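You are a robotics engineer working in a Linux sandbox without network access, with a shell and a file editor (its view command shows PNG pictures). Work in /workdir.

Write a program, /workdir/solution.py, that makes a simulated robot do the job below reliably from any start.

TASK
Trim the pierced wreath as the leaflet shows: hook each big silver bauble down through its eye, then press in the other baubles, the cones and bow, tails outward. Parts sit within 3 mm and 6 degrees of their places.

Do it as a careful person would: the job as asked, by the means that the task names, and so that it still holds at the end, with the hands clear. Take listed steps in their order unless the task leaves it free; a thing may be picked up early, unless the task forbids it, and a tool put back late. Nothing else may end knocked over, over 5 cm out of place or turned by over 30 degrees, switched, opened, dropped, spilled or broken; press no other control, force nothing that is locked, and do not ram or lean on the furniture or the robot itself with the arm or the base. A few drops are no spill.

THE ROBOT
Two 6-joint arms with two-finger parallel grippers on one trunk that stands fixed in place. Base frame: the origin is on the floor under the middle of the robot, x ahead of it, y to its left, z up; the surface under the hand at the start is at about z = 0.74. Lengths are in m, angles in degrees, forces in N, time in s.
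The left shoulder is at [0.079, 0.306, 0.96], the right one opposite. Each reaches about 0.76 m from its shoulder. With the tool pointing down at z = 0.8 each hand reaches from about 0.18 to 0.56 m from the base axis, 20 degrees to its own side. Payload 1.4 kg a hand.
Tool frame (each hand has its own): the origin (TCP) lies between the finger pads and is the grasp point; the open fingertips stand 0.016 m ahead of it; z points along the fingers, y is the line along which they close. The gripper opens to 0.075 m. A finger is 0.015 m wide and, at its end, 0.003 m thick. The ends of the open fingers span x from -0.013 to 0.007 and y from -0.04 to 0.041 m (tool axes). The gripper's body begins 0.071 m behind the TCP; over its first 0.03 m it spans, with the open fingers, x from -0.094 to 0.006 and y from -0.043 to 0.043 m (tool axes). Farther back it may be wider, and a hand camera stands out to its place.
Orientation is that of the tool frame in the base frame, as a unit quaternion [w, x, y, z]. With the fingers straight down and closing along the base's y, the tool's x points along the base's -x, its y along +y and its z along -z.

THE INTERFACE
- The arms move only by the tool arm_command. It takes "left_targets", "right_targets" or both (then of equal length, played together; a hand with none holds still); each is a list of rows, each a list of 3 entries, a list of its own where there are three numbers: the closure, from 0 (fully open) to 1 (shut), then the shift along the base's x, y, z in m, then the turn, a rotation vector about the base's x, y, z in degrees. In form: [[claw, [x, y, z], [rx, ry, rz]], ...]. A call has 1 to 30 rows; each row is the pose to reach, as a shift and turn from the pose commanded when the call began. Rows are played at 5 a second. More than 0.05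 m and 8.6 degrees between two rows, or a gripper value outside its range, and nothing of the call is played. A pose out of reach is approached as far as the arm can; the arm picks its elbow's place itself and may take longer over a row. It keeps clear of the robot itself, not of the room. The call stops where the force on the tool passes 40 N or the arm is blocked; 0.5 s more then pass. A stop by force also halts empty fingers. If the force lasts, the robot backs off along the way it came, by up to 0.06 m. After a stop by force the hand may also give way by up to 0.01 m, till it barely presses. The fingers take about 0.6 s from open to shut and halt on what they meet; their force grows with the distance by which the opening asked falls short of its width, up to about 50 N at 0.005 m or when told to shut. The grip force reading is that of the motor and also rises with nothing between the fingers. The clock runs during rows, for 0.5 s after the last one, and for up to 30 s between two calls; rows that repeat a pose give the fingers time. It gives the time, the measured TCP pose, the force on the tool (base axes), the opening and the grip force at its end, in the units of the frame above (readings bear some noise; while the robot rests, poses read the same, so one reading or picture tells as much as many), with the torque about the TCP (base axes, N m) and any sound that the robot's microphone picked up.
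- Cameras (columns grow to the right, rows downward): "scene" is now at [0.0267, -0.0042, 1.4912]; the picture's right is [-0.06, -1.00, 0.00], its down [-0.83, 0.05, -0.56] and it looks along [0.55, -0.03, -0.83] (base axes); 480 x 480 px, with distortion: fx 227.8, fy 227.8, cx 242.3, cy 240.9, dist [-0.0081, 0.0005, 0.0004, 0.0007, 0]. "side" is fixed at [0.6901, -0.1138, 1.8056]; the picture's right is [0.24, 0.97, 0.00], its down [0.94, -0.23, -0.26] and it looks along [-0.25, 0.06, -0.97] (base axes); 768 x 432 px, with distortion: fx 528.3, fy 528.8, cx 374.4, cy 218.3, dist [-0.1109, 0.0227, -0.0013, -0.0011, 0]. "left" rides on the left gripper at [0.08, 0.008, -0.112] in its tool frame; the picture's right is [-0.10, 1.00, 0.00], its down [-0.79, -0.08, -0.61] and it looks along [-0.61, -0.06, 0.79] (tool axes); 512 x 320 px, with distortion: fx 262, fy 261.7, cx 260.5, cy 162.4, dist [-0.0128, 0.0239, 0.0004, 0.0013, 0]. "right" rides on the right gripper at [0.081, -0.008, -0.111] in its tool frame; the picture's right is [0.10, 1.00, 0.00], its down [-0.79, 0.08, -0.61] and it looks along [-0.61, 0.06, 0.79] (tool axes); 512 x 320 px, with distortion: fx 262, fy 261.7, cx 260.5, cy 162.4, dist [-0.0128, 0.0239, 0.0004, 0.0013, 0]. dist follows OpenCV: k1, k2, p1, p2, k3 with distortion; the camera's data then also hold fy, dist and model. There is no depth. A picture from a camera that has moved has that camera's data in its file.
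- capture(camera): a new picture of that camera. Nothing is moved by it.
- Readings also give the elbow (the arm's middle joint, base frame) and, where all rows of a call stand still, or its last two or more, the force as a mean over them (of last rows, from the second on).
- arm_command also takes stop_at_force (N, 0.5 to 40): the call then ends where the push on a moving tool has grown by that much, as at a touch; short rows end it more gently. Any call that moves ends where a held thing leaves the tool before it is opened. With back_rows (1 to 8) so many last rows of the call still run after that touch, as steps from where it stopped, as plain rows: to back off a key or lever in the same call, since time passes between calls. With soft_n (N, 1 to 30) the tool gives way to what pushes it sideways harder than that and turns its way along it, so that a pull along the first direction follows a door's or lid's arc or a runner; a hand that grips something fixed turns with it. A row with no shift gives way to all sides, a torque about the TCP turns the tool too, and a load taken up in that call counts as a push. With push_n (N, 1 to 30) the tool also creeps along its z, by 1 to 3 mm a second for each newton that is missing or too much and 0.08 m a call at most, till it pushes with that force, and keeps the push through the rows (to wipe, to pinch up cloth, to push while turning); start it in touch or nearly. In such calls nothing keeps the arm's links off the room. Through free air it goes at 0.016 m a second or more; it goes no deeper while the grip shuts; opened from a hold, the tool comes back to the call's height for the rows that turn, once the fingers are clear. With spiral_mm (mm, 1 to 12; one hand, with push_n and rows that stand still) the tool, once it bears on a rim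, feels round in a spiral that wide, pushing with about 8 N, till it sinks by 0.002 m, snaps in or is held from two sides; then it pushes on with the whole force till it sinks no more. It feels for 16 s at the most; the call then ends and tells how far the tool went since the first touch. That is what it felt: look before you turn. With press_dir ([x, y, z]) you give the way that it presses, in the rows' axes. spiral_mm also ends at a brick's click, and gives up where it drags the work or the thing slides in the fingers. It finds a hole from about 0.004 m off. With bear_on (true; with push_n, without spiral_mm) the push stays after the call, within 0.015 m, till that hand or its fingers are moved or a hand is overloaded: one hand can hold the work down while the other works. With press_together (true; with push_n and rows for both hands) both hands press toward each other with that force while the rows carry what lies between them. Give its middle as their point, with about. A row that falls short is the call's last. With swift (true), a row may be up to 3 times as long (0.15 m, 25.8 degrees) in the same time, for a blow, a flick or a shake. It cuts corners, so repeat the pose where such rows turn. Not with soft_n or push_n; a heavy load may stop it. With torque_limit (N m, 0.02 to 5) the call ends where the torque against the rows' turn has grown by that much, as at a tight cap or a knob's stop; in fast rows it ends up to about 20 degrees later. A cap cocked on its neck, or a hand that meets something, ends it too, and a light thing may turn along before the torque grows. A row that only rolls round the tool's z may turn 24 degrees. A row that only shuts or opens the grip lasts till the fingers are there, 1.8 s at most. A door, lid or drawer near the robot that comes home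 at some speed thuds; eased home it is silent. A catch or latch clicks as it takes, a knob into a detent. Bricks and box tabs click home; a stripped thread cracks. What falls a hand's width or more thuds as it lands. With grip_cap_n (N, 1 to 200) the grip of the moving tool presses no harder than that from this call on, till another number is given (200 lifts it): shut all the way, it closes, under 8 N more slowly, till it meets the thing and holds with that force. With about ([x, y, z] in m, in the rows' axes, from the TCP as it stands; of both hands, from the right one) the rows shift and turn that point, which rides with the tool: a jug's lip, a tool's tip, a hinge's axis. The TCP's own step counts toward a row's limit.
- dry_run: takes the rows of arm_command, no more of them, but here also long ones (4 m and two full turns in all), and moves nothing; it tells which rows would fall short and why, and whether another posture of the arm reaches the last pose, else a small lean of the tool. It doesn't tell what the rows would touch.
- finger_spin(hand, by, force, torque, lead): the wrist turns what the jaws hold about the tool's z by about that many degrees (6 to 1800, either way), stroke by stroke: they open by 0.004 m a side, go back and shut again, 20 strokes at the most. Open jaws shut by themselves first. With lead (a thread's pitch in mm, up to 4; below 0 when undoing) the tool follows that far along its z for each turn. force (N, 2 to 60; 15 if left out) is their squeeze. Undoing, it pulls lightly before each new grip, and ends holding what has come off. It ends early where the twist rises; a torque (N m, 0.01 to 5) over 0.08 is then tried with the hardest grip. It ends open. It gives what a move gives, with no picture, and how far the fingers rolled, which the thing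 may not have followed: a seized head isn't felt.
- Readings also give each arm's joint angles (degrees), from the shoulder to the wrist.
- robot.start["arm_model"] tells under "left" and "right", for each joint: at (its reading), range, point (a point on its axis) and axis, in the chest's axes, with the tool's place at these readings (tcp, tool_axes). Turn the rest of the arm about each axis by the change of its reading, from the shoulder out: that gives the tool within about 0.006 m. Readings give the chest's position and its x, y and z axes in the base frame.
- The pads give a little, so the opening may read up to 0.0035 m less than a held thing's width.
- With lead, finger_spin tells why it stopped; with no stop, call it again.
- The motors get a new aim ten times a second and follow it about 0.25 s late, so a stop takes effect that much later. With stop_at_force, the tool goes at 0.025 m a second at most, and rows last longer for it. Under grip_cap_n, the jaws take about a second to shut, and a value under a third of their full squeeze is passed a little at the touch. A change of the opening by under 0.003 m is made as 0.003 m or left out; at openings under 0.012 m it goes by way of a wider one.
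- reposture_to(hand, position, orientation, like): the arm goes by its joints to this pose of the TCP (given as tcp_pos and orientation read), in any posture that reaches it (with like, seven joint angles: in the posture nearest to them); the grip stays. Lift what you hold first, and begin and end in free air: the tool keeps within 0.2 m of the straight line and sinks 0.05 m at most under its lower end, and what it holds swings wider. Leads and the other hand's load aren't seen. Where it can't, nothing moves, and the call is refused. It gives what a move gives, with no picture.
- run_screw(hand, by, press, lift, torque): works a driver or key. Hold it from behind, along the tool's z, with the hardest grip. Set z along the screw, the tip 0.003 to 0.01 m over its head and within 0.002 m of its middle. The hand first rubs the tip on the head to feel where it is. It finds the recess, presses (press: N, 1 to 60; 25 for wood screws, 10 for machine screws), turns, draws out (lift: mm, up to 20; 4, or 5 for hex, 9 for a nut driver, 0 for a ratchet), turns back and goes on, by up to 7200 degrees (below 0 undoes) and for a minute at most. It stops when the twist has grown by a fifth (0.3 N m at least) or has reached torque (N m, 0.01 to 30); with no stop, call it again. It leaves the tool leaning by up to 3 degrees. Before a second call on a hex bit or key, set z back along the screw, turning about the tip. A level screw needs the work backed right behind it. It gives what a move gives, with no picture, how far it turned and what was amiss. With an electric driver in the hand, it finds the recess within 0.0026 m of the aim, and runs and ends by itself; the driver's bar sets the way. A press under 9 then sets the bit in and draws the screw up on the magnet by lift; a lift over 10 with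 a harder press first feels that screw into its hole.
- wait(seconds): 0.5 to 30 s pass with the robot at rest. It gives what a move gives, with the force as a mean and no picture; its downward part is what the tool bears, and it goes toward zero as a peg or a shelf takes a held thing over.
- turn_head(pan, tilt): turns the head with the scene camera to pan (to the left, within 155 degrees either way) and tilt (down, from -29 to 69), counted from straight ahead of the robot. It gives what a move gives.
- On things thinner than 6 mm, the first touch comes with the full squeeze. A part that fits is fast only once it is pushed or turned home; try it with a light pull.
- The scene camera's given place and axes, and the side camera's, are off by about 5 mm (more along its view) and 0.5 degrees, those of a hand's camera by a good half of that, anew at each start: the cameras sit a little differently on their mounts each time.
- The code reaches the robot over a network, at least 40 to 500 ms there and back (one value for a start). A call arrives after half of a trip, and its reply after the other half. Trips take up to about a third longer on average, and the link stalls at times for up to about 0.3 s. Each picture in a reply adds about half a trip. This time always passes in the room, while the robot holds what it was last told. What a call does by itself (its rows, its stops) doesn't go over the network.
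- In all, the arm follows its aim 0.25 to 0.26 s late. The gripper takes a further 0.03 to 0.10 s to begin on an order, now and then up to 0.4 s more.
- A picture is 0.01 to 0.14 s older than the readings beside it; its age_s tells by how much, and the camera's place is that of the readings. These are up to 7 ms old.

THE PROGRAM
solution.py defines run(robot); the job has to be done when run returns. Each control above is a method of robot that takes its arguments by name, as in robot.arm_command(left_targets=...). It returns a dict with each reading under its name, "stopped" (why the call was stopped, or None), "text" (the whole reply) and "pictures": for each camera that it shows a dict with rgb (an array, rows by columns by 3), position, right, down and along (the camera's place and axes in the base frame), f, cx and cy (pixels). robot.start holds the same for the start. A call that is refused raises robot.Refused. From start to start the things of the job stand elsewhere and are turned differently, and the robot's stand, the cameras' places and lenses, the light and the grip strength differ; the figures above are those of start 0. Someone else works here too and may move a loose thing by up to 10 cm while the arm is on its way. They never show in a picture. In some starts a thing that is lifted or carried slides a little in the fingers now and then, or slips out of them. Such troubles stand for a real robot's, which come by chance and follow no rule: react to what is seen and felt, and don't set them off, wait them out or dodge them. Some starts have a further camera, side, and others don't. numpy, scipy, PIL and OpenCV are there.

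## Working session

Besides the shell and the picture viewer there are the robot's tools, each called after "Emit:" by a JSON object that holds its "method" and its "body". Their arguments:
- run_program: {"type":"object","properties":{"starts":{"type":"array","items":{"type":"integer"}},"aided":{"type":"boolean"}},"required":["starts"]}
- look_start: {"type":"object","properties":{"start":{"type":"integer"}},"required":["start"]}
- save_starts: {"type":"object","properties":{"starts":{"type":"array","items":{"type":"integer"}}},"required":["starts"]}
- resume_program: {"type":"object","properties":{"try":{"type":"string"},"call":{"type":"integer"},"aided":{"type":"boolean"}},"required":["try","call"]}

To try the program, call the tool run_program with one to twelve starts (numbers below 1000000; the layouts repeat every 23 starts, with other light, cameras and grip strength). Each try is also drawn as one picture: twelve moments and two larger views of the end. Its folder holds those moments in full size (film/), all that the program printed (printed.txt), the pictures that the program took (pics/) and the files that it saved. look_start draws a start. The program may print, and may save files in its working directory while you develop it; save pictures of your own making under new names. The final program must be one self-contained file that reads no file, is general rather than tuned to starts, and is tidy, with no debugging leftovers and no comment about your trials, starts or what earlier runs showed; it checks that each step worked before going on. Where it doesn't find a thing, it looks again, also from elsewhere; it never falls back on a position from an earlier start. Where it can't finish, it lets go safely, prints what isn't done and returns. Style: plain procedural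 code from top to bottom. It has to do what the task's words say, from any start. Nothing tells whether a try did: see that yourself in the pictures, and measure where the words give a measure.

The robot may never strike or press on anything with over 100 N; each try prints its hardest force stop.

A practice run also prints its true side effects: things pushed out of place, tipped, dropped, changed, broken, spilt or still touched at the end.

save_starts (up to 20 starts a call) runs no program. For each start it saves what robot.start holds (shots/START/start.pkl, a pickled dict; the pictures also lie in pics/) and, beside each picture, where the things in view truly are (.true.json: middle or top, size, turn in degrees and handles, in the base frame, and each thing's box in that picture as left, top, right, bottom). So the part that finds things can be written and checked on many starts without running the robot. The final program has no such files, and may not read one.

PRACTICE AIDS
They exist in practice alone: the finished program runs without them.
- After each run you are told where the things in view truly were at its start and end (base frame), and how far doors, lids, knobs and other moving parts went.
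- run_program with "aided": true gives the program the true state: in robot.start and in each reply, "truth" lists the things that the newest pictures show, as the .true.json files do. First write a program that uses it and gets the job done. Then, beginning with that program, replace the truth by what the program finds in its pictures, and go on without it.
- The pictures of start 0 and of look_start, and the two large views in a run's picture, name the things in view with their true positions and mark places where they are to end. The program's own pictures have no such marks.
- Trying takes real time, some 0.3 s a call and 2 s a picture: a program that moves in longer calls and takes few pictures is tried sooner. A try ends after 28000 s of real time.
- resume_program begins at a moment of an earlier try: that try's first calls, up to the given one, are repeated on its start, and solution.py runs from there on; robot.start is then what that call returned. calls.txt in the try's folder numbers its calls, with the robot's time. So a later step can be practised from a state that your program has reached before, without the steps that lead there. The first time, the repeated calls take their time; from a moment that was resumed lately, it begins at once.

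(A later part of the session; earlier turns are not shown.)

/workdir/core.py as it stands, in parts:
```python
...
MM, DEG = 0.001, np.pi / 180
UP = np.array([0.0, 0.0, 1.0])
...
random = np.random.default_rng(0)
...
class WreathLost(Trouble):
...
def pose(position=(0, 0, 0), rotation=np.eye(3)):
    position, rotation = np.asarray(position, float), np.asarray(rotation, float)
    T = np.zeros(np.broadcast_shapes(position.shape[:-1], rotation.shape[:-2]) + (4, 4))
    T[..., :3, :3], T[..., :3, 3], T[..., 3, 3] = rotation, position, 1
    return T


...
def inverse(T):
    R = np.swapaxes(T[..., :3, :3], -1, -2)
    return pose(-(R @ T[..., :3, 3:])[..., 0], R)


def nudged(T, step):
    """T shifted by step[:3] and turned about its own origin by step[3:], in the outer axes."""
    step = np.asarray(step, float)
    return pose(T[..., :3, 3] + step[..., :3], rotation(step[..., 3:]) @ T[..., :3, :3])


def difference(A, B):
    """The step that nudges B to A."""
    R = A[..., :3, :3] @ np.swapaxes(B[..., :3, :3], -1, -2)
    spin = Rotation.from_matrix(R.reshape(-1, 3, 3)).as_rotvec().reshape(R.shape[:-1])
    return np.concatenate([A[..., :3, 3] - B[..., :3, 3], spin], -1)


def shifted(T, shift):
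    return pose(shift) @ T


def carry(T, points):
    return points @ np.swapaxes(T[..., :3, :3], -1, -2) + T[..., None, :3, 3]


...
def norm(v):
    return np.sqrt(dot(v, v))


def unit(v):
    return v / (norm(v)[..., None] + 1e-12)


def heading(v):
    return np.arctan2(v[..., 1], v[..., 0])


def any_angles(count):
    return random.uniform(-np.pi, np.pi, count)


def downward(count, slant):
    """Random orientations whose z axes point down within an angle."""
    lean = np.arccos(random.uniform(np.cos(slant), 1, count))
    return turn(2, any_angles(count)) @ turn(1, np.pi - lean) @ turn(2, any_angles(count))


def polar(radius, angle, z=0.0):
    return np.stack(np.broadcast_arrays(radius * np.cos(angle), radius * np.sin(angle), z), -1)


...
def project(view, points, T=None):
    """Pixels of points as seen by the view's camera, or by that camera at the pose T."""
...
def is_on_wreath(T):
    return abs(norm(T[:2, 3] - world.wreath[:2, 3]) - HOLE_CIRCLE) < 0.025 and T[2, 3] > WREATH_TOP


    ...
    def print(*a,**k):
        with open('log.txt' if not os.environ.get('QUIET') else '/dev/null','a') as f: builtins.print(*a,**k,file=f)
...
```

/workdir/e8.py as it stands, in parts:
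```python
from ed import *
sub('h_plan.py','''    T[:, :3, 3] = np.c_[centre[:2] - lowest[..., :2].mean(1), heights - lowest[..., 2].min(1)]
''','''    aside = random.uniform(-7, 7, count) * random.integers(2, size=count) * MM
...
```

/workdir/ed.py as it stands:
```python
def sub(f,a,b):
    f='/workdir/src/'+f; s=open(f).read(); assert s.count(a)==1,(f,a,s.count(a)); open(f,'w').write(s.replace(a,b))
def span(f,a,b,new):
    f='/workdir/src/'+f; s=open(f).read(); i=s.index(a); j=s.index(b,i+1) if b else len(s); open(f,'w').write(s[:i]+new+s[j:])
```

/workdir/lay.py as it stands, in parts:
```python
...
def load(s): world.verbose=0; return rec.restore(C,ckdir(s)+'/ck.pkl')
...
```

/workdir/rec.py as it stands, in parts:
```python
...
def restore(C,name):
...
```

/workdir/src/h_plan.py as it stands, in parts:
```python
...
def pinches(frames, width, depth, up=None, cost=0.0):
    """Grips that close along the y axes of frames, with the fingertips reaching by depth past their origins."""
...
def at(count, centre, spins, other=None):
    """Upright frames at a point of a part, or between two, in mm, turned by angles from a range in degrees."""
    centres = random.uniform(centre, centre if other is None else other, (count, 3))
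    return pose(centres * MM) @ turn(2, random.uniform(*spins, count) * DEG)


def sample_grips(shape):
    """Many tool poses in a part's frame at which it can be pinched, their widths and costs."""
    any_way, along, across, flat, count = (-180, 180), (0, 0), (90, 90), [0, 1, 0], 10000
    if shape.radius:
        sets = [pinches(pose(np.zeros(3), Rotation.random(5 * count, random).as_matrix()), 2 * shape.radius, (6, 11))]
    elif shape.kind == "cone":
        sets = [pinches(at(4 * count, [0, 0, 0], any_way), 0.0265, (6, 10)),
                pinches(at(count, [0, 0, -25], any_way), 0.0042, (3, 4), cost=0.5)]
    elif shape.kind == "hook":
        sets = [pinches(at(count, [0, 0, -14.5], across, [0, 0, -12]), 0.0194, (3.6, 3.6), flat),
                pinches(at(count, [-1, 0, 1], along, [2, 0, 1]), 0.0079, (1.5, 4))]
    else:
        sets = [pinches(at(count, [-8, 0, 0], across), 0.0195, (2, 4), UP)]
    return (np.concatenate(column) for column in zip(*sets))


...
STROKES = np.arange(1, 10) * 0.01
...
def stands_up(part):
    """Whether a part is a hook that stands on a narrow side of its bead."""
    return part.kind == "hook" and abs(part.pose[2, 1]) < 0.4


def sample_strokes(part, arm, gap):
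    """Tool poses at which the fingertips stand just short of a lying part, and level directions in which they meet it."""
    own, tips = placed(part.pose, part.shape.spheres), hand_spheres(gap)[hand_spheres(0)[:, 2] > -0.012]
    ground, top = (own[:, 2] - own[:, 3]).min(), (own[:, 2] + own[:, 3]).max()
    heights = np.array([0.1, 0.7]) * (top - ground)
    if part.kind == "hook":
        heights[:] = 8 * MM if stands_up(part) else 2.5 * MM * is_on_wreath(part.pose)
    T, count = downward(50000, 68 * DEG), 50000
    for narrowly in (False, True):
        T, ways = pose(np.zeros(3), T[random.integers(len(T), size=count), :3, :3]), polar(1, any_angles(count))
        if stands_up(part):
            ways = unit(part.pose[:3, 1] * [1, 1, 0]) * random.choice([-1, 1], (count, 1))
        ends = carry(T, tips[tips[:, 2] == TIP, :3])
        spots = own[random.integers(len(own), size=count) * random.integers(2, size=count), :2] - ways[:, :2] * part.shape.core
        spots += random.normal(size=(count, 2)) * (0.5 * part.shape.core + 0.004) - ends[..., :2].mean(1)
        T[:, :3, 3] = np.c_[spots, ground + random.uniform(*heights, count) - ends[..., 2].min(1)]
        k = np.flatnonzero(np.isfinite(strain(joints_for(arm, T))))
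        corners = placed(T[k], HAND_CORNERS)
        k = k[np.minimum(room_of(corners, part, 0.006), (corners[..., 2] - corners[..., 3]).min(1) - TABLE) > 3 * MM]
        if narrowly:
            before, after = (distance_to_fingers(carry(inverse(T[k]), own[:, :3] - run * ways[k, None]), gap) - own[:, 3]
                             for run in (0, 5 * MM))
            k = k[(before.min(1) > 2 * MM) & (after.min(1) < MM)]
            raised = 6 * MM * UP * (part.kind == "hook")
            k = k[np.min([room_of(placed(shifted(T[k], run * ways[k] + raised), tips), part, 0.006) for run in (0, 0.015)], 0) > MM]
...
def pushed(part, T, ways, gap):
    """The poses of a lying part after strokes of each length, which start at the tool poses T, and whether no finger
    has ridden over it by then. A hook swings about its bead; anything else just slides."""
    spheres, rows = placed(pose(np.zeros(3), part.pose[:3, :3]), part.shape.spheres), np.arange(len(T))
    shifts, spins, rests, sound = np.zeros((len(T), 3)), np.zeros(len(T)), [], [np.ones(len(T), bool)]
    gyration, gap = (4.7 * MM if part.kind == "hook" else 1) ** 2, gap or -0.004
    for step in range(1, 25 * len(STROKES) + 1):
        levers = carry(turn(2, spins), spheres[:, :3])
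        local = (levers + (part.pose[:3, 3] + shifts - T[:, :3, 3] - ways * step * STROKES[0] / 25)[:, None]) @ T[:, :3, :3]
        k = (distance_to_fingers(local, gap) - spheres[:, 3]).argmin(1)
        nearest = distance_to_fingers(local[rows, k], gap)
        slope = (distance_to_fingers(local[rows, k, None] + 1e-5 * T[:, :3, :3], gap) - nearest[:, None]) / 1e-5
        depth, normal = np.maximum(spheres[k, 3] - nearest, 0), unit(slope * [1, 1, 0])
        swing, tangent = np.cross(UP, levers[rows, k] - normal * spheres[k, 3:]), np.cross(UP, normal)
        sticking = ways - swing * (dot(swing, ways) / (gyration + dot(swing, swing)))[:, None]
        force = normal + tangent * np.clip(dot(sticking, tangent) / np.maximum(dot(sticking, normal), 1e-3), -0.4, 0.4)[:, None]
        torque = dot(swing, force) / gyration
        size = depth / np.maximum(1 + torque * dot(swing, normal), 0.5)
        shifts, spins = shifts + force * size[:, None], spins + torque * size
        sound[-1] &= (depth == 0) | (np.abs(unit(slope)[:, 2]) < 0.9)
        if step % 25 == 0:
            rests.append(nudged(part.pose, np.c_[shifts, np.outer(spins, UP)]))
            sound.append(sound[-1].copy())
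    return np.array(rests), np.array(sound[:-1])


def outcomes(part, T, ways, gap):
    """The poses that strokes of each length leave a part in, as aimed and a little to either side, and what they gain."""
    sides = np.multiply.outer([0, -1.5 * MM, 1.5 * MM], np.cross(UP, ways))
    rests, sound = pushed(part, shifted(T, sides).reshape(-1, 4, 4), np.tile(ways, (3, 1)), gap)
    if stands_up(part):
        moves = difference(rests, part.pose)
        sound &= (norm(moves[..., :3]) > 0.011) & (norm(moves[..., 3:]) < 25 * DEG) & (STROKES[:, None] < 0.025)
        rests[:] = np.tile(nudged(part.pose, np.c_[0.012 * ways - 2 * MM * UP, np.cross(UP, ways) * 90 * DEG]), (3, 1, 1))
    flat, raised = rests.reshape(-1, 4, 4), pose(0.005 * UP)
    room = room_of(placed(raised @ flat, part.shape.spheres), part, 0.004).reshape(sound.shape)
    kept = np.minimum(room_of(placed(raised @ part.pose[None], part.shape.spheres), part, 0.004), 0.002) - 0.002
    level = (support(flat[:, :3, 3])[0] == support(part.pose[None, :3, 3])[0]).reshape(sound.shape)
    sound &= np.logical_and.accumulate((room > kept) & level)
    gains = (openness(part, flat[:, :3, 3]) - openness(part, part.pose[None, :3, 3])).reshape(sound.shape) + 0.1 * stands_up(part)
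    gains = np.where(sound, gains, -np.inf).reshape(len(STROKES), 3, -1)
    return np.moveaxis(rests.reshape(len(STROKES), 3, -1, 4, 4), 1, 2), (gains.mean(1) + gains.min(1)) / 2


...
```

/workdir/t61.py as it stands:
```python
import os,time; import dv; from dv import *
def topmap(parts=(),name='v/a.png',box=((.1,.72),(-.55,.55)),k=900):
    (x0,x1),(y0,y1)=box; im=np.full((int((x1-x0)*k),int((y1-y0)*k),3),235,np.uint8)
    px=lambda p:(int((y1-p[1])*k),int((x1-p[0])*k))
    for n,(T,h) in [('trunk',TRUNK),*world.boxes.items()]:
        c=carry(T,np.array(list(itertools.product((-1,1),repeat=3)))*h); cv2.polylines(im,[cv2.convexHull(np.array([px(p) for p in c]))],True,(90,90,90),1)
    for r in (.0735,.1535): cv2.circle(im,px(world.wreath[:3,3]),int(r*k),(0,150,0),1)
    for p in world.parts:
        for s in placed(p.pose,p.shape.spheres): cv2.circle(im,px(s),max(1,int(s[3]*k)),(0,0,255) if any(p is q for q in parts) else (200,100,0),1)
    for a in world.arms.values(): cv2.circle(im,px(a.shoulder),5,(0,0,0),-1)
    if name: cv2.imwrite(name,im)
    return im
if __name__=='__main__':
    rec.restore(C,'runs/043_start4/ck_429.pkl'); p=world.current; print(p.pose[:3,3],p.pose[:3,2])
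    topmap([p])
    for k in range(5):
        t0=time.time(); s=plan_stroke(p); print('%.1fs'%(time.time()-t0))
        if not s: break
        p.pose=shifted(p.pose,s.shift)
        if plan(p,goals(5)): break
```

View /workdir/v/a.png

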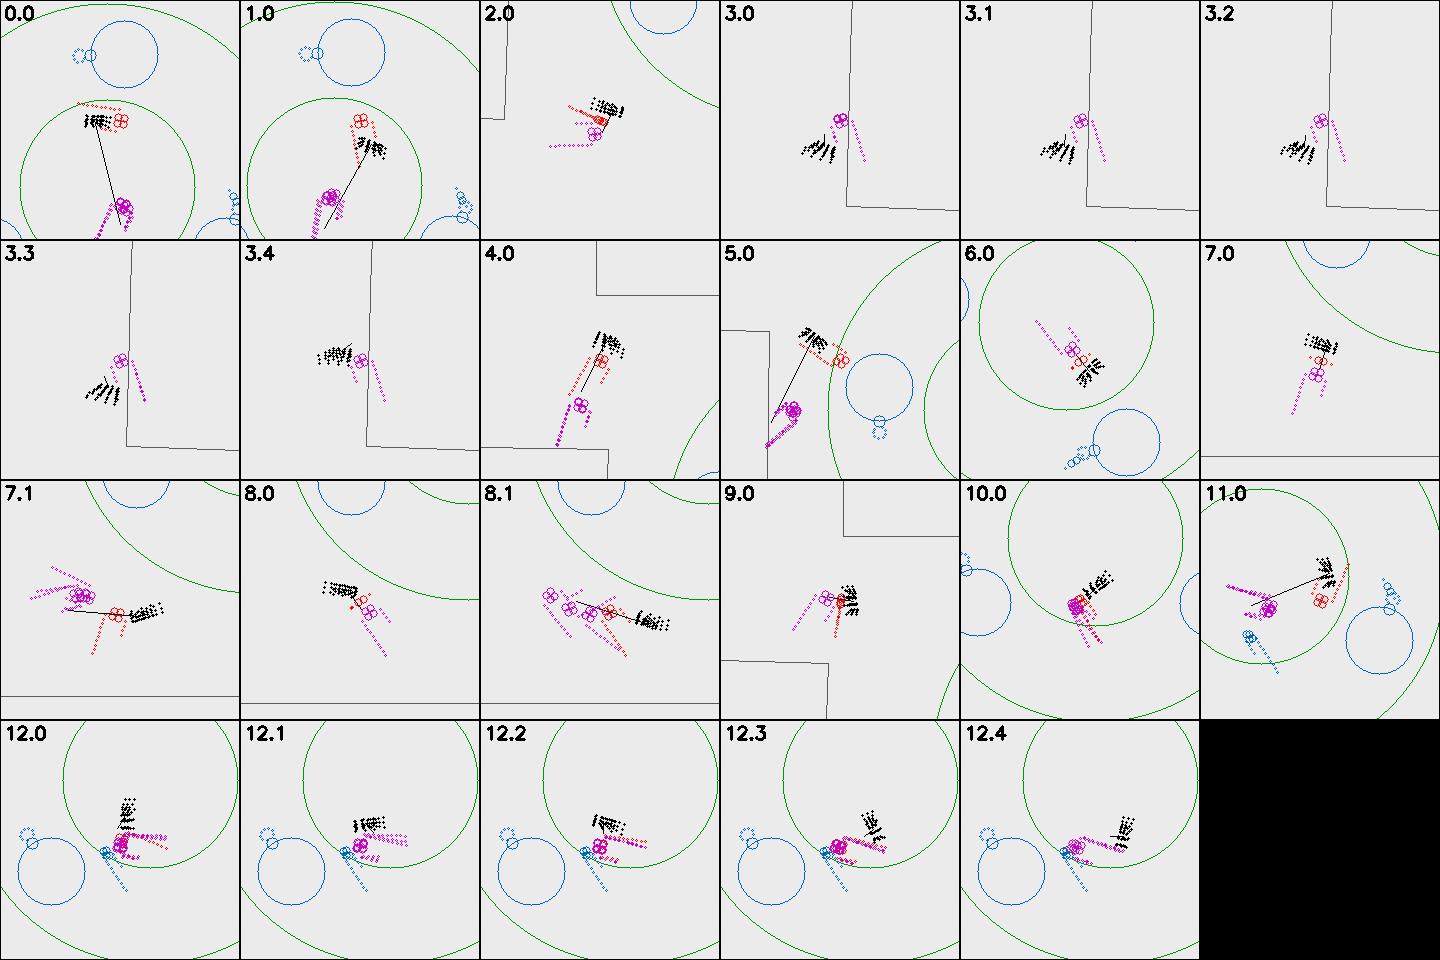

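```bash
cd /workdir && python3 - <<'E'
from ed import *
sub('h_plan.py','''        heights[:] = 8 * MM if stands_up(part) else 2.5 * MM * is_on_wreath(part.pose)
''','''        heights[:] = (8 * MM, max(8 * MM, top - ground - 7 * MM)) if stands_up(part) else 2.5 * MM * is_on_wreath(part.pose)
''')
sub('h_plan.py','''(4.7 * MM if part.kind == "hook" else 1) ** 2''','''(4.7 * MM if part.kind == "hook" and not stands_up(part) else 1) ** 2''')
sub('h_plan.py','''    if stands_up(part):
        moves = difference(rests, part.pose)
        sound &= (norm(moves[..., :3]) > 0.011) & (norm(moves[..., 3:]) < 25 * DEG) & (STROKES[:, None] < 0.025)
''','''    moved = norm(difference(rests, part.pose) * np.repeat([1, 0.01], 3)) > (0.021 if stands_up(part) else 0.005)
    if stands_up(part):
''')
sub('h_plan.py','sound &= np.logical_and.accumulate((room > kept) & level)','sound &= np.logical_and.accumulate((room > kept) & level) & moved')
sub('h_plan.py','''        sets = [pinches(at(count, [0, 0, -14.5], across, [0, 0, -12]), 0.0194, (3.6, 3.6), flat),
''','''        sets = [pinches(at(count, [0, 0, -14.5], across, [0, 0, -12]), 0.0194, (3.6, 3.6), flat),
                pinches(at(count // 4, [0, 0, -12], across, [0, 0, -4]), 0.0194, (3.6, 3.6), flat, 0.4),
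''')
sub('h_plan.py','''    """The poses of a lying part after strokes of each length, which start at the tool poses T, and whether no finger
    has ridden over it by then. A hook swings about its bead; anything else just slides."""''','''    """The poses of a lying part after strokes of each length, which start at the tool poses T, and whether no finger
    has ridden over it by then. A hook that lies flat swings about its bead; anything else just slides."""''')
sub('h_plan.py','''    """The poses that strokes of each length leave a part in, as aimed and a little to either side, and what they gain."""''','''    """The poses that strokes of each length leave a part in, as aimed and a little to either side, and what they gain.
    A hook that stands up is toppled."""''')
E
python3 build.py && time python3 t72.py 2,6,8,9,10,13 | cut -c1-260; cat x_hook.py; cat dev_solution.py
```

```text
== 2 23/ck_679 [361. 143. 747.] r 216 up True lying True
  7s  strokes left 1000 527 527 best 0.102 strokes right 1000 391 391 best 0.102 stroke left gain 0.102 0.106 tilt 3 [-27 12 -0. ] to [-10 5 -0. -10 5 -0. -10 5 -0. ] grip cost 1.1 [1. 1 1]
  OK   plan cost 4.06 edges 39074 legs [('R', 19, 22, 1.5), ('L', 8, 'pass', 1.6), ('put', 0, 9, 1.0)]
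== 6 26/ck_938 [492.  -3. 746.] r 34 up True lying True
  5s  strokes left 1000 318 318 best 0.101 strokes right 1000 227 227 best 0.102 stroke right gain 0.102 0.090 tilt 15 [23 18 0. ] to [9 7 0. 9 7 0. 9 7 0. ] grip cost 1.1 [1 1 1]
  OK   plan cost 7.70 edges 58729 legs [('R', 19, 18, 2.6), ('L', 8, 'pass', 1.8), ('put', 0, 53, 3.3)]
== 8 27/ck_652 [262. 131. 746.] r 179 up True lying True
  4s  strokes left 1000 288 288 best 0.092 strokes right 1000 244 244 best 0.092 stroke left gain 0.092 0.092 tilt 2 [-24 -17 0. ] to [-9 -7 0. -9 -7 0. -9 -7 0. ] grip cost 4.0 [4. 4. 4.]
  5s  strokes left 1000 297 11 best 0.015 strokes right 1000 304 8 best 0.002 stroke left gain 0.007 0.126 tilt 30 [23.1 86 0. ] to [ -7.3 42 -111 -7 42 -112 -9.1 39 -111] grip cost 4.0 [1 1 1]
  OK   plan cost 6.11 edges 123591 legs [('R', 19, 24, 2.2), ('L', 8, 'pass', 1.8), ('put', 0, 33, 2.1)]
== 9 30/ck_360 [597. 168. 748.] r 265 up True lying True
  6s  strokes left 1000 582 582 best 0.096 strokes right 1000 76 76 best 0.091 stroke left gain 0.096 0.099 tilt 14 [ 4 29 -0. ] to [ 1 11 0. 1 11 0. 1 11 0. ] grip cost 1.5 [1 1 1]
  OK   plan cost 6.25 edges 147512 legs [('L', 19, 20, 1.4), ('put', 0, 20, 1.4), ('R', 19, 3, 1.0), ('L', 8, 'pass', 1.4), ('put', 0, 9, 1.0)]
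== 10 31/ck_825 [465.  47. 748.] r 53 up False lying True
  2s  strokes left 274 50 0 best -0.013 strokes right 241 46 0 best -0.013 stroke left gain -0.013 -0.013 tilt 11 [ 5 19 0. ] to [ 2 11 6 -0 7 26 2 12 7] grip cost 4.0 [4. 4. 4.]
  2s  strokes left 214 35 0 best -0.013 strokes right 218 27 0 best -0.013 stroke left gain -0.013 -0.013 tilt 14 [ 6 18 0. ] to [ 0 8 9 0 7 7 0.3 9 -6] grip cost 4.0 [4. 4. 4.]
  1s  strokes left 49 0 0 best -inf strokes right 65 2 0 best -0.014 stroke right gain -0.014 -0.014 tilt 29 [ 5 19 0. ] to [ 2 10 4.3 -0 5 15 2.7 10 -1] grip cost 4.0 [4. 4. 4.]
  1s  strokes left 6 0 0 best -inf strokes right 9 0 0 best -inf
== 13 34/ck_926 [459.  -0. 746.] r 55 up True lying True
  3s  strokes left 1000 0 0 best -inf strokes right 1000 0 0 best -inf
import sys; sys.path.insert(0,'/workdir')
import dv; from dv import *
import os,re
def job():
    s=int(re.search(r'start(\d+)',os.getcwd()).group(1)); conds=[(35,0),(35,2),(12,0),(12,2)]; n=0
    for k in range(14):
        H=[p for p in world.parts if p.kind=='hook' and abs(p.pose[2,1])>.9 and p.failures<2]
        if not H or n>=8: break
        part=world.current=H[k%len(H)]; C.FIRM_GRIP,world.keep=conds[(n+s)%4]; tag='X %d %s'%(s,conds[(n+s)%4])
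        try:
            if not examine(part) or abs(part.pose[2,1])<.9: part.failures+=1; continue
            leg=plan(part,goals(3))
            if not leg or leg.width<.015: part.failures+=2; continue
            arm=leg.arm; tag+=' %s tilt %.0f'%(arm.name[0],np.arccos(-(part.pose@leg.grip)[2,2])/DEG); n+=1
            take(part,leg); rest=part.pose.copy(); tag+=' gap %.1f'%(arm.gap*1e3)
            lift(part,leg)
            def seen():
                tool=tool_of(arm); f=fit_in_hand(part,[look(arm)],tool,TURNS_IN_HAND); P=inverse(tool)@f.pose
                w=carry(P,np.array([[-9,0,-13],[9,0,-13]])*MM)
                return ' d%s wire z %s'%(np.round(difference(P,part.in_hand)[[0,2,4]]*[1e3,1e3,1/DEG],1),np.round((TIP-w[:,2])*1e3,1))
            tag+=seen()
            T=meetings(arm); T=T[T[:,2,3]>.92]; q=joints_for(arm,T); q=q[safe_ones(arm,q,random.uniform(size=len(q)),5)[0]]
            make_way(arm,q); travel(arm,q); take_readings(world.robot.wait(seconds=8)); check_grip(part)
            tag+=seen()+' gap %.1f'%(arm.gap*1e3)
            leg.taker=None; leg.rest=rest; leg.lift=0; leg.home=False; put(part,leg,3); C.print(tag,'OK')
        except Trouble as t:
            C.print(tag,'FAIL',str(t)[-90:]); part.failures+=1; free_hands()
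def run(robot): dv.dev_run(robot,limit=620,job=job)
import sys
sys.path.insert(0, '/workdir')
import dv
def run(robot):
    dv.dev_run(robot, limit=3200)
real	0m44.559s
user	0m43.573s
sys	0m1.182s
```

```bash
cd /workdir && python3 - <<'E'
from ed import *
span('h_plan.py','''    heights = np.array([0.1, 0.7]) * (top - ground)''','''        ends = carry(T, tips''','''    T, count = downward(50000, 68 * DEG), 50000
    for narrowly in (False, True):
        T, ways = pose(np.zeros(3), T[random.integers(len(T), size=count), :3, :3]), polar(1, any_angles(count))
        heights = random.uniform(0.1, 0.7, count) * (top - ground)
        if part.kind == "hook":
            heights[:] = 2.5 * MM * is_on_wreath(part.pose)
        if stands_up(part):
            ways[::2] = unit(part.pose[:3, 1] * [1, 1, 0]) * random.choice([-1, 1], (count // 2, 1))
            heights[::2] = 8 * MM + random.uniform(0, max(top - ground - 0.015, 0), count // 2)
''')
sub('h_plan.py','ground + random.uniform(*heights, count) - ends','ground + heights - ends')
span('h_plan.py','''    sides = np.multiply.outer([0, -1.5''','''    flat, raised''','''    sides, ways = np.multiply.outer([0, -1.5 * MM, 1.5 * MM], np.cross(UP, ways)), np.tile(ways, (3, 1))
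    rests, sound = pushed(part, shifted(T, sides).reshape(-1, 4, 4), ways, gap)
    topples = stands_up(part) & (np.abs(ways @ unit(part.pose[:3, 1] * [1, 1, 0])) > 0.99999)
    moved = norm(difference(rests, part.pose) * np.repeat([1, 0.01], 3)) > np.where(topples, 0.021, 0.005)
    rests[:, topples] = nudged(part.pose, np.c_[0.012 * ways - 2 * MM * UP, np.cross(UP, ways) * 90 * DEG])[topples]
''')
sub('h_plan.py','+ 0.1 * stands_up(part)','+ 0.1 * topples')
sub('h_plan.py','A hook that stands up is toppled.','A hook that stands up topples if it is pushed on a face.')
E
python3 build.py && python3 t72.py 6,13 | cut -c1-260; python3 lg.py 046_start33 262 470 f | cut -c1-200 | head -90
```

```text
== 6 26/ck_938 [492.  -3. 746.] r 34 up True lying True
  5s  strokes left 1000 204 204 best 0.101 strokes right 1000 129 129 best 0.102 stroke right gain 0.102 0.089 tilt 10 [23 18 0. ] to [9 7 0. 9 7 0. 9 7 0. ] grip cost 1.0 [1 1 1]
  OK   plan cost 7.97 edges 53576 legs [('R', 19, 19, 2.4), ('L', 8, 'pass', 2.2), ('put', 0, 48, 3.3)]
== 13 34/ck_926 [459.  -0. 746.] r 55 up True lying True
  4s  strokes left 1000 92 92 best 0.094 strokes right 1000 84 84 best 0.094 stroke right gain 0.093 0.177 tilt 28 [20 22 0. ] to [8 8 0. 8 8 0. 8 8 0. ] grip cost 4.0 [1 1 1]
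  OK   plan cost 5.60 edges 91092 legs [('R', 19, 15, 1.9), ('L', 8, 'pass', 1.5), ('put', 0, 42, 2.2)]
S 3 n 262 t 567
 examine hook [263.7 143.6 744.2] z [1 -0.05 0.07] [47 29 14] [80 34 15] proof 50 T248,147,744/88/90
 off [-134.5 328.4 -40.5 4.5 89.9 -0] False False
 plan cost 0 edges 111196 legs
 no plan at start 0 at goal 36471
 plan cost 0 edges 102227 legs
 no plan at start 0 at goal 36264
 strokes left 4390 919 17
 strokes right 1986 483 39
 stroke right merit 5.5 tilt 24 [75.2 -27.4 0]
 before the grip [1.9 0.7 0.1 0.2 0.2 -0.3] [26 16 7] [42 16 7]
 at grip [0.1 -0.7 1.2 0.1 -0.1 -0.2] n=282 F [-0.9 -1.4 1.2] gap 0
   ~hook 248,147,744/88/90>286,134,744/92/90 n285
 raked n=285 F [-8.1 -6.8 3.5] gap 0
   ~hook 286,134,744/92/90>286,132,744/94/90 n286
S 3 n 288 t 634
 examine hook [314.9 131.8 733.9] z [-0.1 -0.98 0.16] [42 6 0] [96 12 6] proof -4 T286,132,744/94/90
 examine hook [313.5 131.8 739.1] z [0.51 0.55 -0.66] [17 6 24] [137 30 26] proof 15 T286,132,744/94/90
the hook part is not where it was
S 3 n 296 t 657
 examine hook [301.7 131.4 743.7] z [1 0.05 0.01] [56 33 14] [98 35 18] proof 68 T286,132,744/94/90
 off [-97.5 316.2 -40.5 -5 89.9 -0] False False
 plan cost 6.3 edges 127532 legs [(L,19,1,1.4),(put,0,1,1.0),(L,19,11,1.1),(R,8,pass,1.6),(put,0,2,1.1)]
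 before the grip [0.2 -0.3 -0 0.1 -0 0.2] [30 12 9] [33 18 9]
 slid [13.1 -2.8 -11.1]
 slid [11.2 -3.5 -9.2]
 at grip [4.5 -3.9 -7.5 -3.2 -6.2 -0.6] n=361 F [-0.2 0.1 -0.5] gap 28.6
 closed on 19.4 n=362 F [-1 1.5 0.4] gap 0.8
the hook part was not gripped as planned
S 3 n 367 t 789
 examine hook [300.3 130.4 742.5] z [1 0.06 -0.01] [83 30 12] [107 36 18] proof 65 T286,132,744/94/90
 off [-99 315.2 -40.5 -5.7 89.8 -0] False False
 plan cost 5.9 edges 121417 legs [(L,19,1,1.2),(put,0,1,1.0),(L,19,5,1.0),(R,8,pass,1.6),(put,0,0,1.1)]
 before the grip [0.7 0.2 0.1 -0 -0 0.1] [28 13 8] [33 18 9]
 slid [5.5 -2.5 -7.3]
 slid [2.5 -0.8 -4.9]
 at grip [3.2 -1.3 -6.9 -4 -6.7 0.2] n=428 F [2.1 -0.6 0.1] gap 27.9
 closed on 19.4 n=429 F [0.2 0.5 -0.8] gap 0
the hook part was not gripped as planned
S 3 n 434 t 906
 examine hook [301.1 131.4 744.3] z [1 0.05 -0.01] [54 21 9] [84 23 13] proof 38 T286,132,744/94/90
 examine hook [301.2 131.1 744] z [1 0.07 -0] [65 48 18] [128 51 25] proof 91 T286,132,744/94/90
 examine hook [301.1 130.9 743.9] z [1 0.06 -0] [103 66 24] [169 69 34] proof 129 T286,132,744/94/90
 off [-98.2 315.7 -40.5 -5.8 89.8 -0] False False
 plan cost 6.7 edges 117943 legs [(L,19,0,1.3),(put,0,0,1.0),(L,19,4,1.0),(R,8,pass,2.3),(put,0,3,1.0)]
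 before the grip [0.4 -0.5 0 0 -0 -0] [33 15 8] [33 18 9]
 slid [5.4 -2.1 -5.5]
 slid [2.1 -1.2 -5.1]
 at grip [2.4 -0.8 -7 -3.3 -6.9 -0.3] n=499 F [-0.1 0 1.6] gap 28
 closed on 19.4 n=500 F [-0.9 1.4 -0.3] gap 0
the hook part was not gripped as planned
```

```bash
cd /workdir && sed -n '318,330p;361p' runs/046_start33/calls.txt | cut -c1-200; ls runs/046_start33/ | grep -v -E "^ck_|^d_" ; ls runs/046_start33/film; grep -E "n=(361|428|499)" runs/046_start33/log.txt | cut -c1-250; ls runs/046_start33/pics | head -5; grep -n "^STEP\|stopped" runs/046_start33/log.txt | sed -n 7,40p | cut -c1-160
```

```text
318 705.5 s arm_command
319 707.2 s arm_command
320 709.1 s arm_command
321 710.8 s arm_command
322 712.6 s arm_command
323 714.7 s arm_command
324 716.2 s arm_command
325 717.9 s arm_command
326 719.5 s arm_command
327 722.1 s arm_command
328 723.7 s arm_command
329 725.2 s arm_command
330 726.7 s arm_command
361 777.6 s arm_command
calls.txt
film
film.png
log.txt
m_0139_seen_silver.png
m_0155_hand_silver.png
m_0171_seen_silver.png
m_0178_seen_silver.png
m_0190_hand_silver.png
m_0207_seen_silver.png
m_0216_seen_silver.png
m_0235_hand_silver.png
m_0261_seen_silver.png
m_0267_seen_hook.png
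m_0295_lost_hook.png
m_0301_seen_hook.png
m_0371_seen_hook.png
m_0442_seen_hook.png
m_0511_seen_hook.png
m_0548_seen_hook.png
m_0571_seen_hook.png
m_0598_seen_hook.png
m_0642_seen_hook.png
m_0660_pass_hook.png
m_0677_hand_hook.png
m_0702_seen_hook.png
m_0728_seen_hook.png
m_0754_seen_hook.png
m_0779_seen_hook.png
m_0799_lost_hook.png
m_0805_lost_hook.png
m_0811_lost_hook.png
m_0822_lost_hook.png
m_0849_seen_hook.png
m_0870_seen_hook.png
m_0896_seen_hook.png
m_0935_seen_hook.png
m_0974_seen_hook.png
m_1011_seen_hook.png
m_1039_seen_hook.png
m_1067_seen_hook.png
m_1108_pass_hook.png
m_1126_hand_hook.png
m_1210_seen_hook.png
m_1245_seen_hook.png
m_1273_lost_hook.png
m_1291_seen_hook.png
m_1316_seen_hook.png
m_1340_seen_red.png
m_1359_hand_red.png
m_1385_seen_red.png
m_1399_hand_red.png
m_1421_seen_red.png
m_1438_hand_red.png
m_1464_seen_gold.png
m_1477_hand_gold.png
m_1503_seen_gold.png
m_1523_hand_gold.png
m_1560_seen_gold.png
m_1576_hand_gold.png
pics
printed.txt
solution.py
00_0s.png
01_77s.png
02_139s.png
03_288s.png
04_582s.png
05_897s.png
06_1117s.png
07_1539s.png
08_2108s.png
09_2723s.png
10_3019s.png
11_3233s.png
   at grip [ 4.53 -3.91 -7.51 -3.21 -6.19 -0.55] t=778 n=361 tool [284.14 133.66 763.98] F [-0.2  0.1 -0.5] gap 28.6 []
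   at grip [ 3.21 -1.3  -6.88 -3.97 -6.69  0.18] t=895 n=428 tool [284.92 130.36 763.32] F [ 2.1 -0.6  0.1] gap 27.9 []
   at grip [ 2.37 -0.82 -6.96 -3.31 -6.94 -0.27] t=1024 n=499 tool [286.81 129.82 763.32] F [-0.1  0.   1.6] gap 28.0 []
000_left.json
000_left.png
000_right.json
000_right.png
000_scene.json
124:STEP place 3 n 262 t 567
141:STEP place 3 n 288 t 634
150:STEP place 3 n 296 t 657
160:STEP place 3 n 367 t 789
170:STEP place 3 n 434 t 906
182:STEP place 3 n 505 t 1034
194:STEP place 3 n 544 t 1118
202:the left arm stopped: stopped in row 2 (left hand): the force on the tool passed its limit at 40 N (the readings are from after the stop); the commanded pos
203:STEP place 3 n 567 t 1167
219:STEP place 3 n 592 t 1228
245:STEP place 3 n 634 t 1306
260:STEP place 3 n 670 t 1380
282:STEP place 4 n 695 t 1428
291:the left arm stopped: stopped in row 2 (left hand): the held thing left the tool; the commanded pose is now the measured one
292:STEP place 4 n 722 t 1480
300:the left arm stopped: stopped in row 3 (left hand): the held thing left the tool; the commanded pose is now the measured one
301:STEP place 4 n 750 t 1530
310:the left arm stopped: stopped in row 4 (left hand): the held thing left the tool; the commanded pose is now the measured one
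311:STEP place 4 n 775 t 1572
326:STEP place 4 n 793 t 1613
338:STEP place 4 n 812 t 1661
352:STEP place 4 n 841 t 1714
367:STEP place 4 n 866 t 1773
385:STEP place 4 n 888 t 1819
395:the left arm stopped: stopped in row 3 (left hand): the force on the tool passed its limit at 43 N (the readings are from after the stop); the commanded pos
396:STEP place 4 n 925 t 1880
405:the left arm stopped: stopped in row 4 (left hand): the force on the tool passed its limit at 42 N (the readings are from after the stop); the commanded pos
406:STEP place 4 n 964 t 1950
429:STEP place 4 n 1004 t 2030
451:STEP place 5 n 1035 t 2095
468:STEP place 5 n 1060 t 2143
487:STEP place 5 n 1119 t 2255
513:STEP place 4 n 1151 t 2318
529:the left arm stopped: stopped in row 2 (left hand): the held thing left the tool; the commanded pose is now the measured one
```

View /workdir/runs/046_start33/film/05_897s.png

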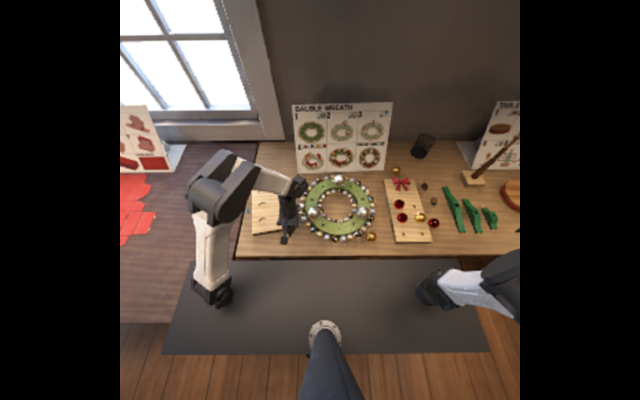

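```bash
cd /workdir && sed -n '194,202p;385,405p' runs/046_start33/log.txt | cut -c1-230; cat runs/046_start33/printed.txt | head -20 | cut -c1-200; cat pics.py; python3 -c "
import json;d=json.load(open('runs/046_start33/pics/000_scene.json'));print(d)"
```

```text
STEP place 3 n 544 t 1118
  examine hook [288.78  90.22 744.3 ] z [ 0.88  0.48 -0.  ] [66. 18. 17.] [93. 18. 18.] proof 36 ('TRUE', [0.275, 0.084, 0.744], -61.0, 90)
  off [-105.67  258.11  -40.52  -42.84   79.15   -0.  ] False False
  plan cost 5.10 edges 40749 legs [('L', 19, 14, 2.4), ('R', 8, 'pass', 1.5), ('put', 0, 2, 1.2)]
  before the grip [ 0.18 -0.55 -0.01 -0.03 -0.03  0.55] [39. 16.  7.] [39. 18.  9.]
   at grip [ 0.72 -0.78  0.62 -0.23 -0.29  0.21] t=1154 n=558 tool [276.17  83.69 757.05] F [-1.1  0.8 -0.3] gap 28.0 []
      MOVED ['wreath', 'hook'] [0.275, 0.084, 0.744] -61.0 90 -> [0.279, 0.076, 0.751] -111.0 102 n 559
      MOVED ['wreath', 'hook'] [0.279, 0.076, 0.751] -111.0 102 -> [0.285, 0.074, 0.744] -78.0 90 n 564
the left arm stopped: stopped in row 2 (left hand): the force on the tool passed its limit at 40 N (the readings are from after the stop); the commanded pose is now the measured one
STEP place 4 n 888 t 1819
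  examine hook [394.57 326.92 744.09] z [-1.   -0.08 -0.02] [47. 29.  8.] [103.  36.  18.] proof 22 ('TRUE', [0.409, 0.329, 0.744], -87.0, 90)
  examine hook [394.98 327.03 744.32] z [-1.   -0.08 -0.03] [78. 32. 18.] [150.  52.  27.] proof 22 ('TRUE', [0.409, 0.329, 0.744], -87.0, 90)
  examine hook [395.25 327.14 744.31] z [-1.   -0.06 -0.01] [107.  54.  31.] [193.  72.  33.] proof 53 ('TRUE', [0.409, 0.329, 0.744], -87.0, 90)
  off [ -3.65 272.86 -40.52   5.43 -89.84   0.  ] False False
  candidate hook [387.59 333.25 757.64] 0.40 1 True
  candidate hook [384.69 335.25 762.73] 0.33 1 True
  plan cost 3.47 edges 58490 legs [('L', 19, 8, 1.1), ('R', 8, 'pass', 1.3), ('put', 0, 11, 1.0)]
      MOVED ['wreath', 'hook'] [0.551, 0.179, 0.744] -174.0 90 -> [0.553, 0.177, 0.744] -168.0 90 n 897
  before the grip [-0.1  -0.02 -0.01 -0.06 -0.02 -0.31] [28. 18.  7.] [39. 18.  9.]
the left arm stopped: stopped in row 3 (left hand): the force on the tool passed its limit at 43 N (the readings are from after the stop); the commanded pose is now the measured one
STEP place 4 n 925 t 1880
  examine hook [393.24 326.56 746.24] z [-1.   -0.07 -0.02] [39. 17. 15.] [88. 34. 15.] proof 5 ('TRUE', [0.409, 0.329, 0.744], -87.0, 90)
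  examine hook [394.61 326.39 744.59] z [-1.   -0.06  0.01] [70. 36. 17.] [129.  36.  24.] proof 43 ('TRUE', [0.409, 0.329, 0.744], -87.0, 90)
  examine hook [394.33 326.52 744.91] z [-1.   -0.05  0.03] [98. 50. 23.] [170.  56.  33.] proof 71 ('TRUE', [0.409, 0.329, 0.744], -87.0, 90)
  off [ -4.67 272.24 -40.52   4.49 -89.89   0.  ] False False
  candidate hook [394.35 326.56 744.95] 0.69 1 False
  candidate hook [377.97 327.91 763.64] 0.33 1 True
  plan cost 3.49 edges 58469 legs [('L', 19, 8, 1.1), ('R', 8, 'pass', 1.4), ('put', 0, 10, 1.0)]
  before the grip [ 0.46  0.57  0.   -0.02  0.03  0.06] [31. 18.  8.] [39. 18.  9.]
the left arm stopped: stopped in row 4 (left hand): the force on the tool passed its limit at 42 N (the readings are from after the stop); the commanded pose is now the measured one
TIME UP
t 3233 unfilled [4, 11, 12, 13, 14] steps [2, 2, 2, 11, 20, 3, 1, 1, 1, 1, 1, 1, 0, 0, 0]
bad [(5, 'hook', [-5.0, 5.0, 0.0], 0, -82)]
# pics.py RUN call call ... : montage of the pictures taken at (or next after) these calls
import sys,glob,cv2,os,numpy as np
d='/workdir/runs/'+sys.argv[1]; L=open(d+'/calls.txt').read().splitlines()
caps=[int(l.split()[0]) for l in L if l.split()[-1]=='capture']
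fs=sorted(glob.glob(d+'/pics/*.png'),key=lambda f:int(os.path.basename(f).split('_')[0]))
fs=[f for f in fs if not os.path.basename(f).startswith('000_')]
caps=caps[len(caps)-len(fs):] if len(caps)>=len(fs) else caps; fs=fs[len(fs)-len(caps):]
lo,hi=int(sys.argv[2]),int(sys.argv[3]); ims=[]
for c,f in zip(caps,fs):
    if lo<=c<=hi:
        im=cv2.imread(f); im=cv2.resize(im,(512,320)) if im.shape[:2]!=(320,512) else im
        im=(255*(im/255)**.8).astype(np.uint8); cv2.putText(im,'%d %s'%(c,os.path.basename(f)),(3,14),0,.5,(0,255,255),1,cv2.LINE_AA); ims.append(im)
while len(ims)%3: ims.append(ims[0]*0)
cv2.imwrite('/workdir/v/b.png',np.vstack([np.hstack(ims[i:i+3]) for i in range(0,len(ims),3)]))
{'position': [0.0179, -0.0117, 1.4832], 'right': [-0.1798, -0.9837, 0.0], 'down': [-0.8751, 0.1599, -0.4568], 'along': [0.4493, -0.0821, -0.8896], 'f': 231.1, 'cx': 242.3, 'cy': 240.9, 'fy': 231.0, 'dist': [-0.0081, 0.0005, 0.0004, 0.0007, 0], 'model': 'radial', 'age_s': 0.101}
```

```bash
cd /workdir && cat > t73.py <<'E'
from t61 import *
ims=[]
for f in sys.argv[2:]:
    part,T,tool,truth=rec.restore(C,f'runs/{sys.argv[1]}/d_{f}_seen_hook.pkl')
    print(world.wreath[:3,3],{n:(b[0][:3,3],heading(b[0][:3,0])/DEG) for n,b in world.boxes.items() if n in BOARDS},[t for t in truth if 'board' in t['name'] or 'tray' in t['name']])
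    for v in part.views[:2]:
        im=(255*np.clip((v.rgb-12)/255,0,1)**.7).astype(np.uint8)[...,::-1].copy()
        for n in BOARDS:
            B,h=world.boxes[n]; s=np.linspace(-1,1,60); e=np.ones(60)
            P=carry(B,np.c_[np.r_[s,e,s,-e],np.r_[e,s,-e,s],np.ones(240)]*h)
            for x in project(v,P): cv2.circle(im,tuple(np.round(x).astype(int)),1,(0,255,0),-1)
        ims.append(im)
ims+=[ims[0]*0]*(-len(ims)%2); cv2.imwrite('v/a.png',np.vstack([np.hstack(ims[i:i+2]) for i in range(0,len(ims),2)]))
E
python3 t73.py 046_start33 0371 0896
```

```text
[ 0.42 -0.07  0.77] {'left': (array([0.38, 0.23, 0.74]), np.float64(1.1359123862369703e-14)), 'right': (array([ 0.4 , -0.36,  0.74]), np.float64(1.1359123862369703e-14))} []
[ 0.42 -0.07  0.77] {'left': (array([0.38, 0.23, 0.74]), np.float64(1.1359123862369703e-14)), 'right': (array([ 0.4 , -0.36,  0.74]), np.float64(1.1359123862369703e-14))} []
```

View /workdir/v/a.png

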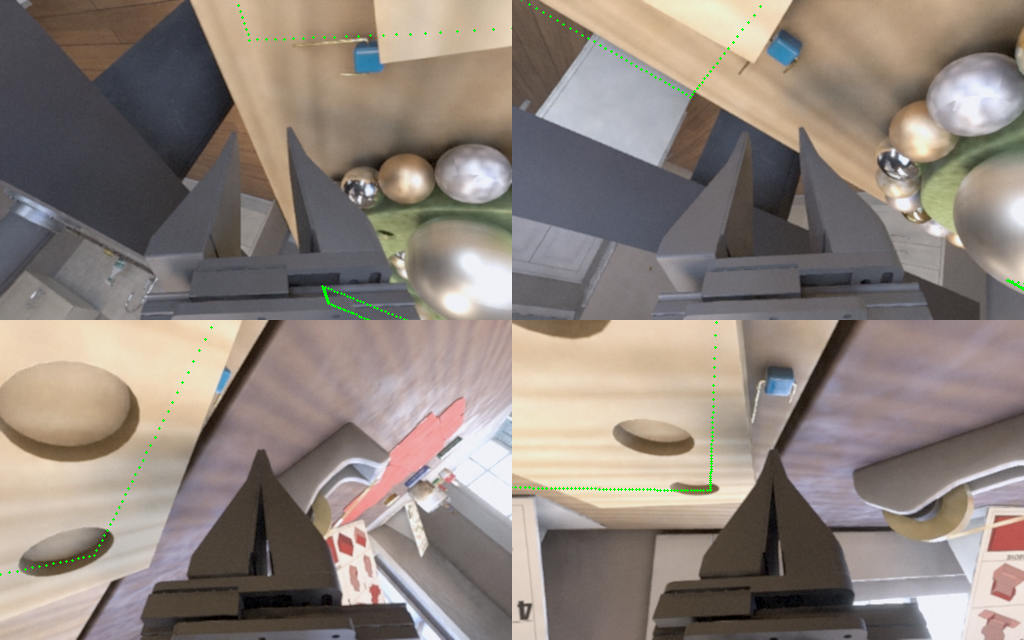

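```bash
cd /workdir && grep -n "MOVED" runs/046_start33/log.txt | head -20 | cut -c1-170; grep "candidate silver" runs/046_start33/log.txt | head -5; python3 - <<'E'
from t61 import *
import glob,re
for s in range(23,35):
    F=sorted(glob.glob(f'runs/046_start{s}/ck_*.pkl'),key=lambda f:int(re.search(r'ck_(\d+)',f).group(1)))
    rec.restore(C,F[0]); B=world.boxes['left'][0]
    print(s,world.wreath[:2,3],'left',(B[:2,3]-world.wreath[:2,3]).round(3),'%.0f'%(heading(B[:3,0])/DEG),'right',(world.boxes['right'][0][:2,3]-world.wreath[:2,3]).round(3),[np.round(carry(inverse(B),p.pose[None,:3,3])[0,:2]*1e3).astype(int).tolist() for p in world.parts if p.kind=='silver'])
E
```

```text
47:      MOVED ['eyed', 'bauble'] [0.371, 0.26, 0.786] -149.0 114 -> [0.37, 0.26, 0.826] -149.0 114 n 149
48:      MOVED ['eyed', 'bauble'] [0.37, 0.26, 0.826] -149.0 114 -> [0.371, -0.162, 0.81] 71.0 114 n 150
50:      MOVED ['eyed', 'bauble'] [0.371, -0.162, 0.81] 71.0 114 -> [0.372, -0.163, 0.811] 71.0 114 n 154
53:      MOVED ['eyed', 'bauble'] [0.372, -0.163, 0.811] 71.0 114 -> [0.372, -0.165, 0.799] 72.0 114 n 156
54:      MOVED ['eyed', 'bauble'] [0.372, -0.165, 0.799] 72.0 114 -> [0.372, -0.165, 0.793] 72.0 114 n 157
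56:      MOVED ['eyed', 'bauble'] [0.372, -0.165, 0.793] 72.0 114 -> [0.372, -0.164, 0.788] 72.0 115 n 158
72:      MOVED ['eyed', 'bauble'] [0.296, 0.26, 0.786] -149.0 114 -> [0.294, 0.26, 0.826] -149.0 114 n 186
73:      MOVED ['eyed', 'bauble'] [0.294, 0.26, 0.826] -149.0 114 -> [0.373, 0.042, 0.811] 110.0 114 n 187
77:      MOVED ['eyed', 'bauble'] [0.373, 0.042, 0.811] 110.0 114 -> [0.374, 0.037, 0.802] 109.0 114 n 191
78:      MOVED ['eyed', 'bauble'] [0.374, 0.037, 0.802] 109.0 114 -> [0.374, 0.037, 0.792] 109.0 114 n 192
79:      MOVED ['eyed', 'bauble'] [0.374, 0.037, 0.792] 109.0 114 -> [0.372, 0.037, 0.793] 109.0 114 n 193
81:      MOVED ['eyed', 'bauble'] [0.372, 0.037, 0.793] 109.0 114 -> [0.371, 0.038, 0.79] 109.0 114 n 194
82:      MOVED ['eyed', 'bauble'] [0.371, 0.038, 0.79] 109.0 114 -> [0.371, 0.039, 0.788] 109.0 114 n 196
98:      MOVED ['eyed', 'bauble'] [0.446, 0.26, 0.786] -149.0 114 -> [0.446, 0.26, 0.826] -149.0 114 n 225
99:      MOVED ['eyed', 'bauble'] [0.446, 0.26, 0.826] -149.0 114 -> [0.525, -0.072, 0.811] -177.0 114 n 226
107:      MOVED ['eyed', 'bauble'] [0.525, -0.072, 0.811] -177.0 114 -> [0.528, -0.069, 0.801] -177.0 114 n 236
108:      MOVED ['eyed', 'bauble'] [0.528, -0.069, 0.801] -177.0 114 -> [0.531, -0.069, 0.802] -177.0 114 n 237
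109:      MOVED ['eyed', 'bauble'] [0.531, -0.069, 0.802] -177.0 114 -> [0.532, -0.07, 0.799] -177.0 115 n 238
110:      MOVED ['eyed', 'bauble'] [0.532, -0.07, 0.799] -177.0 115 -> [0.529, -0.068, 0.79] -177.0 114 n 239
111:      MOVED ['eyed', 'bauble'] [0.529, -0.068, 0.79] -177.0 114 -> [0.53, -0.068, 0.793] -177.0 114 n 241
  candidate silver [300.57 250.52 787.13] 1.25 3 True
  candidate silver [375.38 250.99 788.68] 1.17 2 True
  candidate silver [451.06 250.97 788.67] 1.12 1 True
  candidate silver [598.6  120.55 792.09] 0.69 0 True
  candidate silver [545.1  366.13 767.12] 0.68 0 True
23 [ 0.52 -0.01] left [-0.03  0.3 ] -2 right [-0.02 -0.27] [[75, 25], [-75, 24], [0, 24]]
24 [0.47 0.09] left [-0.02  0.28] 1 right [-0.02 -0.29] [[75, 25], [-76, 24], [0, 26]]
25 [ 0.42 -0.06] left [-0.01  0.28] 0 right [-0.02 -0.29] [[75, 25], [-75, 25], [-1, 24]]
26 [0.53 0.  ] left [-0.06  0.28] -1 right [-0.03 -0.31] [[-75, 22], [1, 23], [76, 25]]
27 [0.42 0.04] left [-0.04  0.31] -2 right [-0.01 -0.29] [[-73, 24], [76, 25], [1, 24]]
28 [ 0.47 -0.07] left [-0.04  0.29] -0 right [-0.02 -0.29] [[-75, 24], [0, 25], [76, 25]]
29 [0.5  0.08] left [-0.05  0.31] -1 right [ 0.   -0.28] [[76, 25], [-74, 26]]
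30 [ 0.47 -0.06] left [-0.04  0.31] -1 right [-0.02 -0.29] [[0, 25], [-75, 25], [75, 24]]
31 [0.52 0.03] left [-0.04  0.29] -0 right [-0.02 -0.29] [[-75, 26], [0, 26], [76, 26]]
32 [0.41 0.09] left [-0.06  0.31] 8 right [-0.01 -0.29] [[-74, 24], [1, 24], [76, 25]]
33 [ 0.42 -0.07] left [-0.04  0.29] 0 right [-0.02 -0.29] [[-75, 25], [-1, 25], [75, 25]]
34 [0.51 0.  ] left [-0.05  0.29] 2 right [-0.02 -0.29] [[-76, 25], [-1, 25], [75, 25]]
```

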